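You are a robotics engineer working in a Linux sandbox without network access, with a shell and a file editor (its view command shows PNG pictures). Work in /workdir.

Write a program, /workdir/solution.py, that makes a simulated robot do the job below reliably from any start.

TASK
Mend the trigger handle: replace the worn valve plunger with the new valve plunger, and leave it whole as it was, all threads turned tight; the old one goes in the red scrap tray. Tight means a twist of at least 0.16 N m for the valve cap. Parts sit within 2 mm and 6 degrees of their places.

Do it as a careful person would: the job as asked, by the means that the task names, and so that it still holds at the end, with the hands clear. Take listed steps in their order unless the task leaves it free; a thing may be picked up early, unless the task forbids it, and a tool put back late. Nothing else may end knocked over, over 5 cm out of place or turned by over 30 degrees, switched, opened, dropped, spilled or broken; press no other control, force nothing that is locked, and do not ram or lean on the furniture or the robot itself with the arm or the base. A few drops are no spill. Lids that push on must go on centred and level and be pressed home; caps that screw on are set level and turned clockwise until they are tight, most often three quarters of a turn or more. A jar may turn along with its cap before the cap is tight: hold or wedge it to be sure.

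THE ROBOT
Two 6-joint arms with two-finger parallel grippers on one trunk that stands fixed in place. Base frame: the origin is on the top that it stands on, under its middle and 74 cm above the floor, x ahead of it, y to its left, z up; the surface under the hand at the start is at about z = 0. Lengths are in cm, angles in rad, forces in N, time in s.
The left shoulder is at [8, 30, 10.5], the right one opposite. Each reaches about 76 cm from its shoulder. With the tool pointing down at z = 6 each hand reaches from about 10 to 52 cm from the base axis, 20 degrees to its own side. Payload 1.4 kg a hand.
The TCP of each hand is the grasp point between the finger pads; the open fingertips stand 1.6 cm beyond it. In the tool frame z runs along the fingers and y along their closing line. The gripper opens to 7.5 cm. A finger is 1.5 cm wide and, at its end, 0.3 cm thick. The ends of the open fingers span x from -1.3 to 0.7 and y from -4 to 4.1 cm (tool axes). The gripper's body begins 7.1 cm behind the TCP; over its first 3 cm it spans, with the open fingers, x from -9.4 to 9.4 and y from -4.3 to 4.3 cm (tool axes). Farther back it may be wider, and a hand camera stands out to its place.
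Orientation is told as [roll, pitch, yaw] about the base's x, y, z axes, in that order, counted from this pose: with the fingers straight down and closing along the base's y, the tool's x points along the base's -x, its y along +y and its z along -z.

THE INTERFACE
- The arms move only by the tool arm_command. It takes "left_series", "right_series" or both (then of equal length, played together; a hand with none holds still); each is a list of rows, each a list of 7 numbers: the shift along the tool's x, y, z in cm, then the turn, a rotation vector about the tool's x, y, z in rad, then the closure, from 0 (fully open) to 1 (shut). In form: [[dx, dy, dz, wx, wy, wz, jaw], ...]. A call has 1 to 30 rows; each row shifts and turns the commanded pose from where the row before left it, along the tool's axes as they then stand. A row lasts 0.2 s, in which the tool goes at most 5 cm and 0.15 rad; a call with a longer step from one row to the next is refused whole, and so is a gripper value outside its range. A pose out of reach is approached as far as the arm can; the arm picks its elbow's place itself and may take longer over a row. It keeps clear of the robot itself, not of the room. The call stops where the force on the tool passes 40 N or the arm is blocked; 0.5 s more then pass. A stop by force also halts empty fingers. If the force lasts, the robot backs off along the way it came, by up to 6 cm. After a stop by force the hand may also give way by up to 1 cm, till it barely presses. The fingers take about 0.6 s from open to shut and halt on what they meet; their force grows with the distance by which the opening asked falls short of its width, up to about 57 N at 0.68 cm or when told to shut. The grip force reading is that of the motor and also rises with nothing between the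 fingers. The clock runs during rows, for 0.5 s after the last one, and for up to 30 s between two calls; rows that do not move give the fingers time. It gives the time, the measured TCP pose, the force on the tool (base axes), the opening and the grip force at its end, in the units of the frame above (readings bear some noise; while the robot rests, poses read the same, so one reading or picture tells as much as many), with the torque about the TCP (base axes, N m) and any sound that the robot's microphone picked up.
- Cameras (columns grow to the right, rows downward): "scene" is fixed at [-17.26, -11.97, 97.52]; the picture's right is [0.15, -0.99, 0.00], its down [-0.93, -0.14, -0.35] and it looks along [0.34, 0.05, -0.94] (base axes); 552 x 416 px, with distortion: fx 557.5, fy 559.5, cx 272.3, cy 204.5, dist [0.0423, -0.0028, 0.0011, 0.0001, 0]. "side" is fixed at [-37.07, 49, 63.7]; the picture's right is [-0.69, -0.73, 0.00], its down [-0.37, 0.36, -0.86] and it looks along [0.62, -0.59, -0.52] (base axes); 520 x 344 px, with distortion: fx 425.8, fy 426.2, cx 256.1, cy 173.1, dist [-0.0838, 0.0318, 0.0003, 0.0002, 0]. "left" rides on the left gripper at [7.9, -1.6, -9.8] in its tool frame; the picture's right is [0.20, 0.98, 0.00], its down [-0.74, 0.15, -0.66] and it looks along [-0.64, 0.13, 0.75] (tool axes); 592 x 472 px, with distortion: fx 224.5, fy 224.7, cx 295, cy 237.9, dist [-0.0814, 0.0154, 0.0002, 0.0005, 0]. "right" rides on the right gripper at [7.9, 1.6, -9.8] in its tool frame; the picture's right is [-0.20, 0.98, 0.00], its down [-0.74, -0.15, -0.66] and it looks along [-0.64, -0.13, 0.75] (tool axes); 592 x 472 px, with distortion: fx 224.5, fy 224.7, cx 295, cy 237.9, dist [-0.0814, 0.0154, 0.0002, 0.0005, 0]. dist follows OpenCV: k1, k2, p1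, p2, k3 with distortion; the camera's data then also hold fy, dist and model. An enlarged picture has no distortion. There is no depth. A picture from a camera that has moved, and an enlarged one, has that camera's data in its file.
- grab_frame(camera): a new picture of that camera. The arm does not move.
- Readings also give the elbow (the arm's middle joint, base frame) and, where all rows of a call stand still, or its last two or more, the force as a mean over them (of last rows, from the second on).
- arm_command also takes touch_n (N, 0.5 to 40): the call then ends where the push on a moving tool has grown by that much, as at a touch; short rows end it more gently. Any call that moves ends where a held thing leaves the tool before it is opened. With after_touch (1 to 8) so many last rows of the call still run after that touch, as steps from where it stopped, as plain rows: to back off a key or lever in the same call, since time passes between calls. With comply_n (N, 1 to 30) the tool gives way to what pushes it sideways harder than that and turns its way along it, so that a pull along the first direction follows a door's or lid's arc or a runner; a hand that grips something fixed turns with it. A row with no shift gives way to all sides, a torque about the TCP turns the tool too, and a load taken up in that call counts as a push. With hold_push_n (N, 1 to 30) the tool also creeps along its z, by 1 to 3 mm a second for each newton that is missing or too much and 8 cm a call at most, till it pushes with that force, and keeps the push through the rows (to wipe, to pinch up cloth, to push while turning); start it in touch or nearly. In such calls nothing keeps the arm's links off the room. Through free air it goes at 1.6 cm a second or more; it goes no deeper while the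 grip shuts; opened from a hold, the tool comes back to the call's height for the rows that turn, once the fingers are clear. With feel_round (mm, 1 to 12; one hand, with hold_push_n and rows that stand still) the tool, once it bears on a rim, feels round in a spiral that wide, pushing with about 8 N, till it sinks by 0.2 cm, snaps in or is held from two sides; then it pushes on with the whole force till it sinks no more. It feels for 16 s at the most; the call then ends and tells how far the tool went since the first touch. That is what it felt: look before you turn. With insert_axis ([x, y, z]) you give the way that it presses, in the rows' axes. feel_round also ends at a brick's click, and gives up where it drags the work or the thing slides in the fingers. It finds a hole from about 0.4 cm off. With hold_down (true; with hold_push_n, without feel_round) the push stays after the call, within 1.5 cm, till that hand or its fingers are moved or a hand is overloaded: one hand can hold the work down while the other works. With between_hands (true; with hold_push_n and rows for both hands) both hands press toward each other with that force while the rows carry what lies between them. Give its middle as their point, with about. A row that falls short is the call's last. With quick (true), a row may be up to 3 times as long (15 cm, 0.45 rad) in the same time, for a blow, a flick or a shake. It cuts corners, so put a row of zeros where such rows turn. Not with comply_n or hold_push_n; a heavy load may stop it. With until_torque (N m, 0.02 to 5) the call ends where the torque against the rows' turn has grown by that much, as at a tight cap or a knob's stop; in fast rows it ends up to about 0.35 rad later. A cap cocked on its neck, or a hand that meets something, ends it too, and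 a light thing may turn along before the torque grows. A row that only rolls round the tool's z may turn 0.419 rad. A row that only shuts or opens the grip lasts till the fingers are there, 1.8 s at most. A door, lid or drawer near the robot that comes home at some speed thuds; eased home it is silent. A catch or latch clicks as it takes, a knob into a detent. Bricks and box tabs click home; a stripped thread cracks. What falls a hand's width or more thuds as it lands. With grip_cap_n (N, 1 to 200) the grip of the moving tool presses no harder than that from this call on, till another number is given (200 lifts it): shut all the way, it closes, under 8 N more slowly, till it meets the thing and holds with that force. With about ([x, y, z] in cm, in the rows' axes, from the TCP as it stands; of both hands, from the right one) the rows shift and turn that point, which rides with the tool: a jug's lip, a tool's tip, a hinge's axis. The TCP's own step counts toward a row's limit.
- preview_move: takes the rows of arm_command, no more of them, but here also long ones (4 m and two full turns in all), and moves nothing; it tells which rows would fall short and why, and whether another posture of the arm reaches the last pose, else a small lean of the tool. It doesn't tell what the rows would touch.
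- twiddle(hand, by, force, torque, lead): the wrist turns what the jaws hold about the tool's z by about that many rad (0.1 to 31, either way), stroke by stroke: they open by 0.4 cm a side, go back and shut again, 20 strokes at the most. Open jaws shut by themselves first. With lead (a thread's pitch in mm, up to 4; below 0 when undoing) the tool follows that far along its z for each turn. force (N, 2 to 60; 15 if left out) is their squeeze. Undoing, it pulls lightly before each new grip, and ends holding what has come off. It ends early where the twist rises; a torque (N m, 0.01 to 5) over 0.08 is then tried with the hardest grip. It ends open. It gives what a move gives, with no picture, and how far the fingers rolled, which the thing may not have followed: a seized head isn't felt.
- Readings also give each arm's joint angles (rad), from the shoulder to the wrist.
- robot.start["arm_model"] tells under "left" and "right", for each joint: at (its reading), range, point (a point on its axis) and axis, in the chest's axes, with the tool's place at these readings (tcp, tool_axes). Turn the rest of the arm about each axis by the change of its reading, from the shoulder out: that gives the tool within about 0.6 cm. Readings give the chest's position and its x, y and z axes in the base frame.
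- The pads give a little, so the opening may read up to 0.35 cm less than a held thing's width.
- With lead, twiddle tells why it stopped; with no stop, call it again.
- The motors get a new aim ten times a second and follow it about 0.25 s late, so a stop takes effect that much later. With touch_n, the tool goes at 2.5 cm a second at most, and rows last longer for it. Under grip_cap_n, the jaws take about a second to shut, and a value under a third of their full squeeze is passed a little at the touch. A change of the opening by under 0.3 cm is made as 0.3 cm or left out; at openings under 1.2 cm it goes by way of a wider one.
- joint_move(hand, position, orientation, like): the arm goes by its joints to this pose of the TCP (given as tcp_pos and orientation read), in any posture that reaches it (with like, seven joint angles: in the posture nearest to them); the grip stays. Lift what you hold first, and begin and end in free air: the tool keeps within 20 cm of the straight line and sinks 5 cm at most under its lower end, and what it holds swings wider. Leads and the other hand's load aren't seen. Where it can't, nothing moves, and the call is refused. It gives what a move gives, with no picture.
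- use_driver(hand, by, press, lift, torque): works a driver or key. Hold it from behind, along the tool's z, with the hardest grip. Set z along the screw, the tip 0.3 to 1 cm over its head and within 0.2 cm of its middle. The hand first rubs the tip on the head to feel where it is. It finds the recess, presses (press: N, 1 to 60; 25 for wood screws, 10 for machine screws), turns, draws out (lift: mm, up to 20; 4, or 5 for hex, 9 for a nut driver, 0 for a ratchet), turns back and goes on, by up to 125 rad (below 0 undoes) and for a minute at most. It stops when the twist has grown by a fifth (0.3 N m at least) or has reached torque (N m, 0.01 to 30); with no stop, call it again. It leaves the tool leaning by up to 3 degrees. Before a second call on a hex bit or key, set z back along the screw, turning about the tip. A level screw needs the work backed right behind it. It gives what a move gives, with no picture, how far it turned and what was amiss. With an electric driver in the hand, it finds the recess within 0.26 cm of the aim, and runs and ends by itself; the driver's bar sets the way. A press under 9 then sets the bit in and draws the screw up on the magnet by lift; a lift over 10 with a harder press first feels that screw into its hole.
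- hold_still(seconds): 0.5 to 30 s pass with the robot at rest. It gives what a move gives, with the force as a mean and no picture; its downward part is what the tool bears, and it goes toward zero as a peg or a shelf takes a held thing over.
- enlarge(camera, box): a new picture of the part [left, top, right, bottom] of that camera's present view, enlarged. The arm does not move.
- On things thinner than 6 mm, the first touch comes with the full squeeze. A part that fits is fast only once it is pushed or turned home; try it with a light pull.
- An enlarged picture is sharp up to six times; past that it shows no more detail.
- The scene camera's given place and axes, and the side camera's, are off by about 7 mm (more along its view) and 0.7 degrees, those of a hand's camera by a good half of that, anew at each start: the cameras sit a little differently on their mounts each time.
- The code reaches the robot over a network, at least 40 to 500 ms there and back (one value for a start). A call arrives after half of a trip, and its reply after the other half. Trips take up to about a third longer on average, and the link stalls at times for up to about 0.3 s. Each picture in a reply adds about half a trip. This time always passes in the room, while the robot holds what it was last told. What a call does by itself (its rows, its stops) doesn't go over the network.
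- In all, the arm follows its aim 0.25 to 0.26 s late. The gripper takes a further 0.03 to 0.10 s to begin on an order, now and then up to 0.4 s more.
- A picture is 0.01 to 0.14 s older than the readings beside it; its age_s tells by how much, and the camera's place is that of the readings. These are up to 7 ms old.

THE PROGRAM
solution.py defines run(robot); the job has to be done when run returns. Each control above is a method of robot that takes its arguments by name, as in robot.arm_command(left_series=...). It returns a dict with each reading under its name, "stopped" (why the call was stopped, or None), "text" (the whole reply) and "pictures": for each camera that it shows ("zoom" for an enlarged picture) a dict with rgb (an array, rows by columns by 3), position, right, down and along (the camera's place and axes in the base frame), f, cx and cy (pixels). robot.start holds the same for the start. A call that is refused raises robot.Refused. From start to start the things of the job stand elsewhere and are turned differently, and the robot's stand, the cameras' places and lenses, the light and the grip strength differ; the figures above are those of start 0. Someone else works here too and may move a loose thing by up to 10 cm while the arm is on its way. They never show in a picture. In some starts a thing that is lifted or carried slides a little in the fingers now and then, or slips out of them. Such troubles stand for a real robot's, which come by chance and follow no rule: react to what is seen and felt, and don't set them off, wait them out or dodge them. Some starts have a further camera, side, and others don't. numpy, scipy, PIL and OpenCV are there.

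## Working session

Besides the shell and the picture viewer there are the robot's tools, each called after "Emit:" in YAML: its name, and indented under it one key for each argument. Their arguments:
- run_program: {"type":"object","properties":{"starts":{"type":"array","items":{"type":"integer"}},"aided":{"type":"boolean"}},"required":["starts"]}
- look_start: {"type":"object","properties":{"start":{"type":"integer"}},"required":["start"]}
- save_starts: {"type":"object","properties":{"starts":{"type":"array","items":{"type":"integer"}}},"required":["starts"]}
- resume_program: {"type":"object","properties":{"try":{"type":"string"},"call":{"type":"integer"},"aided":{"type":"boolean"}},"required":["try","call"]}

Start 0 reads:
clock: 0.0
left_tcp_pos: [39.73, 29.35, 11.69]
left_orientation: [-0.014, 0.011, 0.009]
left_wrist_force: [0.5, -0.4, 0.2]
left_torque: [0.0, 0.01, -0.03]
left_finger_gap: 7.49
left_gripper_force: 0.1
left_joint angles: [0.01, 0.438, 0.0, 1.325, 1.389, 1.557, 0.017]
left_elbow: [19.19, 29.9, 34.41]
right_tcp_pos: [30.74, -29.43, 12.6]
right_orientation: [0.012, 0.004, -0.003]
right_wrist_force: [0.0, 0.1, -0.7]
right_torque: [0.01, 0.03, 0.02]
right_finger_gap: 7.49
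right_gripper_force: 0.1
right_joint angles: [0.012, 0.075, 0.0, 1.745, 1.323, 1.559, 0.016]
right_elbow: [9.99, -29.98, 36.79]
chest position: [-0.0, 0.0, 10.48]
chest axes: [[1.0, 0.0, 0.0], [0.0, 1.0, 0.0], [0.0, 0.0, 1.0]]
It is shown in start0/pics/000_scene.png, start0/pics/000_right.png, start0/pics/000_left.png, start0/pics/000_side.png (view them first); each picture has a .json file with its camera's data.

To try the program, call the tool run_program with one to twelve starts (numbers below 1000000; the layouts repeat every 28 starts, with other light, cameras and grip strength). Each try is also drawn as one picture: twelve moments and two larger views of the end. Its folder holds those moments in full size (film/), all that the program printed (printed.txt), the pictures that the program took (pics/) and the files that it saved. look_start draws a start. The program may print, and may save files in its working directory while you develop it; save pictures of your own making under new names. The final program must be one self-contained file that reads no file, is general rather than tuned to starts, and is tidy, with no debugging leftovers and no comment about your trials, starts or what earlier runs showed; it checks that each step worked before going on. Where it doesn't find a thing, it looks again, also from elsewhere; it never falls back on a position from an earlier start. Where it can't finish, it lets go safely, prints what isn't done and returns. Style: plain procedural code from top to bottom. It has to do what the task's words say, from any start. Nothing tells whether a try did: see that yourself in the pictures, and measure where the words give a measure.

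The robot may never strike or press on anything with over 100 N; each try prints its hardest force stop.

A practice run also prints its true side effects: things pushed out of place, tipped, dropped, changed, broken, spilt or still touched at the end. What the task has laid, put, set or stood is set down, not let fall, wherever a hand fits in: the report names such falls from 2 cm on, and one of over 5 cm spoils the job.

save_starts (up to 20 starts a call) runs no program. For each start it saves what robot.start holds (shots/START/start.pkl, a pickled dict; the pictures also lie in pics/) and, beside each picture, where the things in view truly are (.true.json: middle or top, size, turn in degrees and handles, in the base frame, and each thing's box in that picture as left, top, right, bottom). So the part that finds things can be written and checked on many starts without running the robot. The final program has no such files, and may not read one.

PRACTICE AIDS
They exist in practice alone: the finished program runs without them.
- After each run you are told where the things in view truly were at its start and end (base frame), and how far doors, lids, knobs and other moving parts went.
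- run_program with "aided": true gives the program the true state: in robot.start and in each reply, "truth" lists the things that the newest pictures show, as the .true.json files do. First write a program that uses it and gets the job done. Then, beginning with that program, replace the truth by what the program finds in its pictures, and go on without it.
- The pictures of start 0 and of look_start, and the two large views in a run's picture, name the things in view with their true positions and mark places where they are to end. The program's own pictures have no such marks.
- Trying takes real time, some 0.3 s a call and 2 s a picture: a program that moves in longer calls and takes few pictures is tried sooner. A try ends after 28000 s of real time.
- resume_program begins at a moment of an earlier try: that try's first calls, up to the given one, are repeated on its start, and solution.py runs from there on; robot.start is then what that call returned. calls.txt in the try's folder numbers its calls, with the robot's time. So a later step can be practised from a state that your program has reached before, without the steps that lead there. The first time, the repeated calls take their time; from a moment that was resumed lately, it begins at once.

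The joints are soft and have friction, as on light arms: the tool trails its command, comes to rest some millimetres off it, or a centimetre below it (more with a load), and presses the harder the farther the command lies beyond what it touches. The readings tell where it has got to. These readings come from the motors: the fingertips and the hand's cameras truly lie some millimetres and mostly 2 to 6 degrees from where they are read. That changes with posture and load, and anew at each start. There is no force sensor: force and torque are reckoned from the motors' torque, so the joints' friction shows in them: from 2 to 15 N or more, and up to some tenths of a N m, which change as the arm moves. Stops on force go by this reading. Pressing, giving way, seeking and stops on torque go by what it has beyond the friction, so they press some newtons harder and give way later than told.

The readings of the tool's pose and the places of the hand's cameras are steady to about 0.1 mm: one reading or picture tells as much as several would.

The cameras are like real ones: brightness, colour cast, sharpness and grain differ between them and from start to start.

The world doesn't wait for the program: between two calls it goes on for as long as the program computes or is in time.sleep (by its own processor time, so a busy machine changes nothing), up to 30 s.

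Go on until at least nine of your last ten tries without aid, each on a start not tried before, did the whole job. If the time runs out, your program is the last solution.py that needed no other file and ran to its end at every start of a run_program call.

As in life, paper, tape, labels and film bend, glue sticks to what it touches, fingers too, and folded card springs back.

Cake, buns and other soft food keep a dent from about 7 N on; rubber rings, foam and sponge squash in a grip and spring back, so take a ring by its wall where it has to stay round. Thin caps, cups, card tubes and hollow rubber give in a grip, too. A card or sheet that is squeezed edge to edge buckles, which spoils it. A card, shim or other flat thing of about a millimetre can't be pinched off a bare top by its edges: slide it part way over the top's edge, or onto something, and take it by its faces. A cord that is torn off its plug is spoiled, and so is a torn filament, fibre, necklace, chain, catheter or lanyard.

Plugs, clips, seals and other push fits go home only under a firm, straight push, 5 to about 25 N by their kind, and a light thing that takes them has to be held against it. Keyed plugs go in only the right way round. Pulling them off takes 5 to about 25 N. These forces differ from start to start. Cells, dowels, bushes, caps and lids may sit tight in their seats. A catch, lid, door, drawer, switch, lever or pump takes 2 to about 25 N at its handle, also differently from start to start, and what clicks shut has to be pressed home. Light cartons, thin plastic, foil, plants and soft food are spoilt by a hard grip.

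```bash
cd /workdir; ls -laR . | head -50; cat start0/pics/*.json; nproc; free -g; python3 -V; pip list 2>/dev/null
```

```text
.:
total 16
drwxr-xr-x  4 agent agent 4096 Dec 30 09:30 .
drwxr-xr-x 22 root  root  4096 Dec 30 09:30 ..
drwxr-xr-x  2 agent agent 4096 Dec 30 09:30 pics
drwxr-xr-x  3 agent agent 4096 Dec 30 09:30 start0

./pics:
total 8
drwxr-xr-x 2 agent agent 4096 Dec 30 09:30 .
drwxr-xr-x 4 agent agent 4096 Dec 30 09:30 ..

./start0:
total 12
drwxr-xr-x 3 agent agent 4096 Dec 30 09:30 .
drwxr-xr-x 4 agent agent 4096 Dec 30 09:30 ..
drwxr-xr-x 2 agent agent 4096 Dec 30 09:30 pics

./start0/pics:
total 1188
drwxr-xr-x 2 agent agent   4096 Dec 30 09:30 .
drwxr-xr-x 3 agent agent   4096 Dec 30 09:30 ..
-rw-r--r-- 1 agent agent    272 Jan  1  1970 000_left.json
-rw-r--r-- 1 agent agent 305737 Jan  1  1970 000_left.png
-rw-r--r-- 1 agent agent    275 Jan  1  1970 000_right.json
-rw-r--r-- 1 agent agent 334146 Jan  1  1970 000_right.png
-rw-r--r-- 1 agent agent    273 Jan  1  1970 000_scene.json
-rw-r--r-- 1 agent agent 287782 Jan  1  1970 000_scene.png
-rw-r--r-- 1 agent agent    273 Jan  1  1970 000_side.json
-rw-r--r-- 1 agent agent 254623 Jan  1  1970 000_side.png
{"position": [31.98, 27.82, 21.58], "right": [-0.2113, 0.9773, -0.0125], "down": [0.744, 0.1691, 0.6464], "along": [0.6338, 0.1273, -0.7629], "f": 224.5, "cx": 295.0, "cy": 237.9, "fy": 224.7, "dist": [-0.0814, 0.0154, 0.0002, 0.0005, 0], "model": "radial", "age_s": 0.09}{"position": [22.89, -27.87, 22.39], "right": [0.2057, 0.9786, 0.0105], "down": [0.7399, -0.1626, 0.6528], "along": [0.6405, -0.1265, -0.7575], "f": 224.5, "cx": 295.0, "cy": 237.9, "fy": 224.7, "dist": [-0.0814, 0.0154, 0.0002, 0.0005, 0], "model": "radial", "age_s": 0.091}{"position": [-17.26, -11.97, 97.52], "right": [0.1537, -0.9881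, 0.0], "down": [-0.9259, -0.144, -0.3491], "along": [0.345, 0.0536, -0.9371], "f": 557.5, "cx": 272.3, "cy": 204.5, "fy": 559.5, "dist": [0.0423, -0.0028, 0.0011, 0.0001, 0], "model": "radial", "age_s": 0.083}{"position": [-37.07, 49.0, 63.7], "right": [-0.6883, -0.7254, 0.0], "down": [-0.3746, 0.3554, -0.8563], "along": [0.6212, -0.5894, -0.5164], "f": 425.8, "cx": 256.1, "cy": 173.1, "fy": 426.2, "dist": [-0.0838, 0.0318, 0.0003, 0.0002, 0], "model": "radial", "age_s": 0.075}2
               total        used        free      shared  buff/cache   available
Mem:               3           0           3           0           0           3
Swap:              0           0           0
Python 3.13.15
```

View /workdir/start0/pics/000_scene.png

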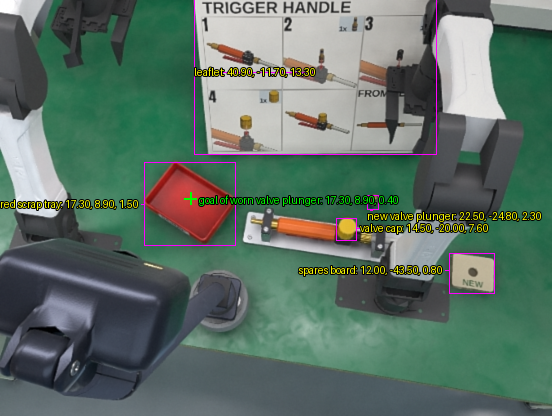

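View /workdir/start0/pics/000_right.png

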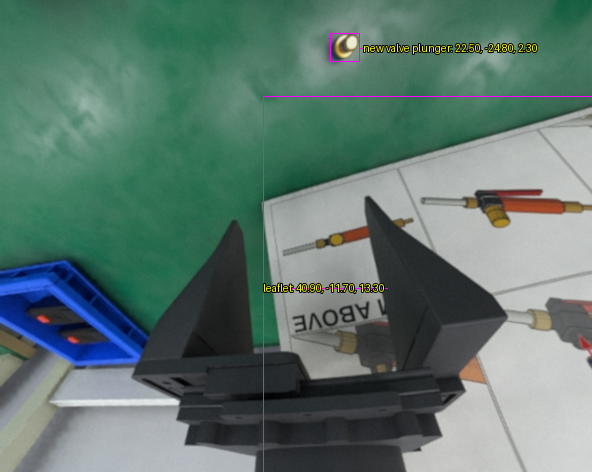

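View /workdir/start0/pics/000_left.png

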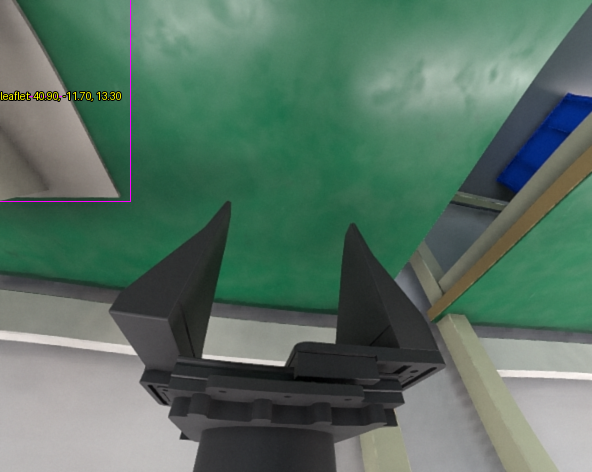

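View /workdir/start0/pics/000_side.png

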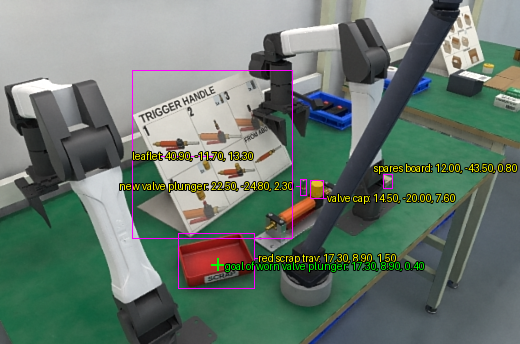

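Emit:
save_starts:
  starts: [0,1,2,3,4,5,6,7,8,9,10,11,12,13,14,15,16,17,18,19]

```text
shots/0: start.pkl, pics/000_scene.true.json, pics/000_right.true.json, pics/000_left.true.json, pics/000_side.true.json
shots/1: start.pkl, pics/000_scene.true.json, pics/000_right.true.json, pics/000_left.true.json, pics/000_side.true.json
shots/2: start.pkl, pics/000_scene.true.json, pics/000_right.true.json, pics/000_left.true.json, pics/000_side.true.json
shots/3: start.pkl, pics/000_scene.true.json, pics/000_right.true.json, pics/000_left.true.json, pics/000_side.true.json
shots/4: start.pkl, pics/000_scene.true.json, pics/000_right.true.json, pics/000_left.true.json, pics/000_side.true.json
shots/5: start.pkl, pics/000_scene.true.json, pics/000_right.true.json, pics/000_left.true.json, pics/000_side.true.json
shots/6: start.pkl, pics/000_scene.true.json, pics/000_right.true.json, pics/000_left.true.json, pics/000_side.true.json
shots/7: start.pkl, pics/000_scene.true.json, pics/000_right.true.json, pics/000_left.true.json, pics/000_side.true.json
shots/8: start.pkl, pics/000_scene.true.json, pics/000_right.true.json, pics/000_left.true.json, pics/000_side.true.json
shots/9: start.pkl, pics/000_scene.true.json, pics/000_right.true.json, pics/000_left.true.json, pics/000_side.true.json
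shots/10: start.pkl, pics/000_scene.true.json, pics/000_right.true.json, pics/000_left.true.json, pics/000_side.true.json
shots/11: start.pkl, pics/000_scene.true.json, pics/000_right.true.json, pics/000_left.true.json, pics/000_side.true.json
shots/12: start.pkl, pics/000_scene.true.json, pics/000_right.true.json, pics/000_left.true.json, pics/000_side.true.json
shots/13: start.pkl, pics/000_scene.true.json, pics/000_right.true.json, pics/000_left.true.json, pics/000_side.true.json
shots/14: start.pkl, pics/000_scene.true.json, pics/000_right.true.json, pics/000_left.true.json, pics/000_side.true.json
shots/15: start.pkl, pics/000_scene.true.json, pics/000_right.true.json, pics/000_left.true.json, pics/000_side.true.json
shots/16: start.pkl, pics/000_scene.true.json, pics/000_right.true.json, pics/000_left.true.json, pics/000_side.true.json
shots/17: start.pkl, pics/000_scene.true.json, pics/000_right.true.json, pics/000_left.true.json, pics/000_side.true.json
shots/18: start.pkl, pics/000_scene.true.json, pics/000_right.true.json, pics/000_left.true.json, pics/000_side.true.json
shots/19: start.pkl, pics/000_scene.true.json, pics/000_right.true.json, pics/000_left.true.json, pics/000_side.true.json
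```

```bash
cd /workdir; python3 -c "
import cv2,numpy,scipy,PIL;print(cv2.__version__,numpy.__version__,scipy.__version__,PIL.__version__)
import pkgutil;print([m.name for m in pkgutil.iter_modules() if 'site-packages' in str(m.module_finder)])"; which gcc g++ cc
```

```text
4.12.0 2.3.5 1.16.1 12.3.0
['OpenGL', 'PIL', 'absl', 'etils', 'fsspec', 'glfw', 'importlib_resources', 'mujoco', 'numpy', 'scipy', 'typing_extensions', 'zipp']which: no gcc in (/usr/local/sbin:/usr/local/bin:/usr/sbin:/usr/bin:/sbin:/bin)
which: no g++ in (/usr/local/sbin:/usr/local/bin:/usr/sbin:/usr/bin:/sbin:/bin)
which: no cc in (/usr/local/sbin:/usr/local/bin:/usr/sbin:/usr/bin:/sbin:/bin)
```

Emit:
save_starts:
  starts: [20,21,22,23,24,25,26,27,28,29,30,31,32,33,34,35,36,37,38,39]

```text
shots/20: start.pkl, pics/000_scene.true.json, pics/000_right.true.json, pics/000_left.true.json, pics/000_side.true.json
shots/21: start.pkl, pics/000_scene.true.json, pics/000_right.true.json, pics/000_left.true.json, pics/000_side.true.json
shots/22: start.pkl, pics/000_scene.true.json, pics/000_right.true.json, pics/000_left.true.json, pics/000_side.true.json
shots/23: start.pkl, pics/000_scene.true.json, pics/000_right.true.json, pics/000_left.true.json, pics/000_side.true.json
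shots/24: start.pkl, pics/000_scene.true.json, pics/000_right.true.json, pics/000_left.true.json, pics/000_side.true.json
shots/25: start.pkl, pics/000_scene.true.json, pics/000_right.true.json, pics/000_left.true.json, pics/000_side.true.json
shots/26: start.pkl, pics/000_scene.true.json, pics/000_right.true.json, pics/000_left.true.json, pics/000_side.true.json
shots/27: start.pkl, pics/000_scene.true.json, pics/000_right.true.json, pics/000_left.true.json, pics/000_side.true.json
shots/28: start.pkl, pics/000_scene.true.json, pics/000_right.true.json, pics/000_left.true.json, pics/000_side.true.json
shots/29: start.pkl, pics/000_scene.true.json, pics/000_right.true.json, pics/000_left.true.json, pics/000_side.true.json
shots/30: start.pkl, pics/000_scene.true.json, pics/000_right.true.json, pics/000_left.true.json, pics/000_side.true.json
shots/31: start.pkl, pics/000_scene.true.json, pics/000_right.true.json, pics/000_left.true.json, pics/000_side.true.json
shots/32: start.pkl, pics/000_scene.true.json, pics/000_right.true.json, pics/000_left.true.json, pics/000_side.true.json
shots/33: start.pkl, pics/000_scene.true.json, pics/000_right.true.json, pics/000_left.true.json, pics/000_side.true.json
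shots/34: start.pkl, pics/000_scene.true.json, pics/000_right.true.json, pics/000_left.true.json, pics/000_side.true.json
shots/35: start.pkl, pics/000_scene.true.json, pics/000_right.true.json, pics/000_left.true.json, pics/000_side.true.json
shots/36: start.pkl, pics/000_scene.true.json, pics/000_right.true.json, pics/000_left.true.json, pics/000_side.true.json
shots/37: start.pkl, pics/000_scene.true.json, pics/000_right.true.json, pics/000_left.true.json, pics/000_side.true.json
shots/38: start.pkl, pics/000_scene.true.json, pics/000_right.true.json, pics/000_left.true.json, pics/000_side.true.json
shots/39: start.pkl, pics/000_scene.true.json, pics/000_right.true.json, pics/000_left.true.json, pics/000_side.true.json
```

```bash
cd /workdir; ls shots/0 shots/0/pics; cat shots/0/pics/000_scene.true.json; echo; python3 -c "
import pickle,numpy as np
d=pickle.load(open('shots/0/start.pkl','rb'))
for k,v in d.items():
    if k=='pictures':
        for c,p in v.items(): print(c,{a:(b.shape if a=='rgb' else b) for a,b in p.items()})
    else: print(k,repr(v))
"
```

```text
shots/0:
pics
start.pkl

shots/0/pics:
000_left.json
000_left.png
000_left.true.json
000_right.json
000_right.png
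000_right.true.json
000_scene.json
000_scene.png
000_scene.true.json
000_side.json
000_side.png
000_side.true.json
{"time_s": 0.0, "things": [{"name": "new valve plunger", "centre": [22.5, -24.8, 2.3], "size": [1.5, 1.5, 4.5], "yaw": 138.0, "tilt": 0, "foot_top_z": [0.0, 4.5], "box": [367, 195, 378, 209]}, {"name": "valve cap", "centre": [14.5, -20.0, 7.6], "size": [3.0, 3.0, 3.2], "yaw": -90.0, "tilt": 0, "foot_top_z": [6.0, 9.2], "box": [336, 218, 356, 240]}, {"name": "red scrap tray", "top": [17.3, 8.9, 0.4], "size": [13.4, 9.4], "yaw": -115.0}, {"name": "leaflet", "centre": [40.9, -11.7, 13.3], "size": [42.0, 19.3, 26.5], "yaw": -81.0, "tilt": 0, "foot_top_z": [0.0, 26.5], "box": [194, -5, 436, 154]}, {"name": "spares board", "centre": [12.0, -43.5, 0.8], "size": [7.2, 6.0, 1.5], "yaw": -90.0, "tilt": 0, "foot_top_z": [0.0, 1.5], "box": [449, 253, 494, 293]}, {"name": "red scrap tray", "centre": [17.3, 8.9, 1.5], "size": [14.0, 10.0, 3.0], "yaw": -115.0, "tilt": 0, "foot_top_z": [0.0, 3.0], "box": [144, 162, 235, 245]}]}
stopped None
text 'clock: 0.0\nleft_tcp_pos: [39.73, 29.35, 11.69]\nleft_orientation: [-0.014, 0.011, 0.009]\nleft_wrist_force: [0.5, -0.4, 0.2]\nleft_torque: [0.0, 0.01, -0.03]\nleft_finger_gap: 7.49\nleft_gripper_force: 0.1\nleft_joint angles: [0.01, 0.438, 0.0, 1.325, 1.389, 1.557, 0.017]\nleft_elbow: [19.19, 29.9, 34.41]\nright_tcp_pos: [30.74, -29.43, 12.6]\nright_orientation: [0.012, 0.004, -0.003]\nright_wrist_force: [0.0, 0.1, -0.7]\nright_torque: [0.01, 0.03, 0.02]\nright_finger_gap: 7.49\nright_gripper_force: 0.1\nright_joint angles: [0.012, 0.075, 0.0, 1.745, 1.323, 1.559, 0.016]\nright_elbow: [9.99, -29.98, 36.79]\nchest position: [-0.0, 0.0, 10.48]\nchest axes: [[1.0, 0.0, 0.0], [0.0, 1.0, 0.0], [0.0, 0.0, 1.0]]'
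clock 0.0
left_tcp_pos [39.73, 29.35, 11.69]
left_orientation [-0.014, 0.011, 0.009]
left_wrist_force [0.5, -0.4, 0.2]
left_torque [0.0, 0.01, -0.03]
left_finger_gap 7.49
left_gripper_force 0.1
left_joint angles [0.01, 0.438, 0.0, 1.325, 1.389, 1.557, 0.017]
left_elbow [19.19, 29.9, 34.41]
right_tcp_pos [30.74, -29.43, 12.6]
right_orientation [0.012, 0.004, -0.003]
right_wrist_force [0.0, 0.1, -0.7]
right_torque [0.01, 0.03, 0.02]
right_finger_gap 7.49
right_gripper_force 0.1
right_joint angles [0.012, 0.075, 0.0, 1.745, 1.323, 1.559, 0.016]
right_elbow [9.99, -29.98, 36.79]
chest position [-0.0, 0.0, 10.48]
chest axes [[1.0, 0.0, 0.0], [0.0, 1.0, 0.0], [0.0, 0.0, 1.0]]
scene {'position': array([-17.26, -11.97,  97.52]), 'right': array([ 0.1537, -0.9881,  0.    ]), 'down': array([-0.9259, -0.144 , -0.3491]), 'along': array([ 0.345 ,  0.0536, -0.9371]), 'f': 557.5, 'cx': 272.3, 'cy': 204.5, 'fy': 559.5, 'dist': array([ 0.0423, -0.0028,  0.0011,  0.0001,  0.    ]), 'model': 'radial', 'age_s': 0.083, 'rgb': (416, 552, 3)}
right {'position': array([ 22.89, -27.87,  22.39]), 'right': array([0.2057, 0.9786, 0.0105]), 'down': array([ 0.7399, -0.1626,  0.6528]), 'along': array([ 0.6405, -0.1265, -0.7575]), 'f': 224.5, 'cx': 295.0, 'cy': 237.9, 'fy': 224.7, 'dist': array([-0.0814,  0.0154,  0.0002,  0.0005,  0.    ]), 'model': 'radial', 'age_s': 0.091, 'rgb': (472, 592, 3)}
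left {'position': array([31.98, 27.82, 21.58]), 'right': array([-0.2113,  0.9773, -0.0125]), 'down': array([0.744 , 0.1691, 0.6464]), 'along': array([ 0.6338,  0.1273, -0.7629]), 'f': 224.5, 'cx': 295.0, 'cy': 237.9, 'fy': 224.7, 'dist': array([-0.0814,  0.0154,  0.0002,  0.0005,  0.    ]), 'model': 'radial', 'age_s': 0.09, 'rgb': (472, 592, 3)}
side {'position': array([-37.07,  49.  ,  63.7 ]), 'right': array([-0.6883, -0.7254,  0.    ]), 'down': array([-0.3746,  0.3554, -0.8563]), 'along': array([ 0.6212, -0.5894, -0.5164]), 'f': 425.8, 'cx': 256.1, 'cy': 173.1, 'fy': 426.2, 'dist': array([-0.0838,  0.0318,  0.0003,  0.0002,  0.    ]), 'model': 'radial', 'age_s': 0.075, 'rgb': (344, 520, 3)}
arm_model {'left': {'at': [0.00995, 0.43773, 0.00017, 1.32418, 1.38981, 1.55648, 0.01798], 'range': [[-2.58309, 3.01942], [-1.53589, 2.05949], [0.0, 0.0], [0.03491, 3.05433], [-1.53589, 1.53589], [0.03491, 3.10669], [-2.05949, 2.05949]], 'point': [[6.0, 30.0, -4.09], [8.0, 29.98, 0.0], [8.0, 29.98, 0.0], [19.19, 29.87, 23.91], [44.38, 29.62, 25.15], [48.26, 29.58, 17.71], [44.27, 29.57, 14.22]], 'axis': [[0.0, 0.0, -1.0], [0.01, 1.0, 0.0], [0.0, 0.0, 0.0], [0.01, 1.0, 0.0], [0.01, 1.0, 0.0], [0.9999, -0.01, -0.0102], [0.0103, 0.0143, 0.9998]], 'slides': [False, False, False, False, False, False, False], 'tcp': [39.74, 29.35, 1.17], 'tool_axes': [[-0.9999, -0.008, 0.0104], [-0.0081, 0.9999, -0.0142], [-0.0103, -0.0143, -0.9998]]}, 'right': {'at': [0.01187, 0.07505, 0.0, 1.74568, 1.32348, 1.5584, 0.01553], 'range': [[-2.58309, 3.01942], [-1.53589, 2.05949], [0.0, 0.0], [0.03491, 3.05433], [-1.53589, 1.53589], [0.03491, 3.10669], [-2.05949, 2.05949]], 'point': [[6.0, -30.0, -4.09], [8.0, -29.97, 0.0], [8.0, -29.97, 0.0], [9.98, -29.95, 26.33], [35.2, -29.65, 26.08], [39.13, -29.61, 18.67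], [35.17, -29.61, 15.15]], 'axis': [[0.0, 0.0, 1.0], [-0.0118, 0.9999, 0.0], [0.0, 0.0, 0.0], [-0.0118, 0.9999, 0.0], [-0.0118, 0.9999, 0.0], [-0.9999, -0.0118, 0.0026], [-0.0027, 0.0124, -0.9999]], 'slides': [False, False, False, False, False, False, False], 'tcp': [30.74, -29.43, 2.07], 'tool_axes': [[-1.0, 0.0037, 0.0028], [0.0037, 0.9999, 0.0123], [-0.0027, 0.0124, -0.9999]]}}
```

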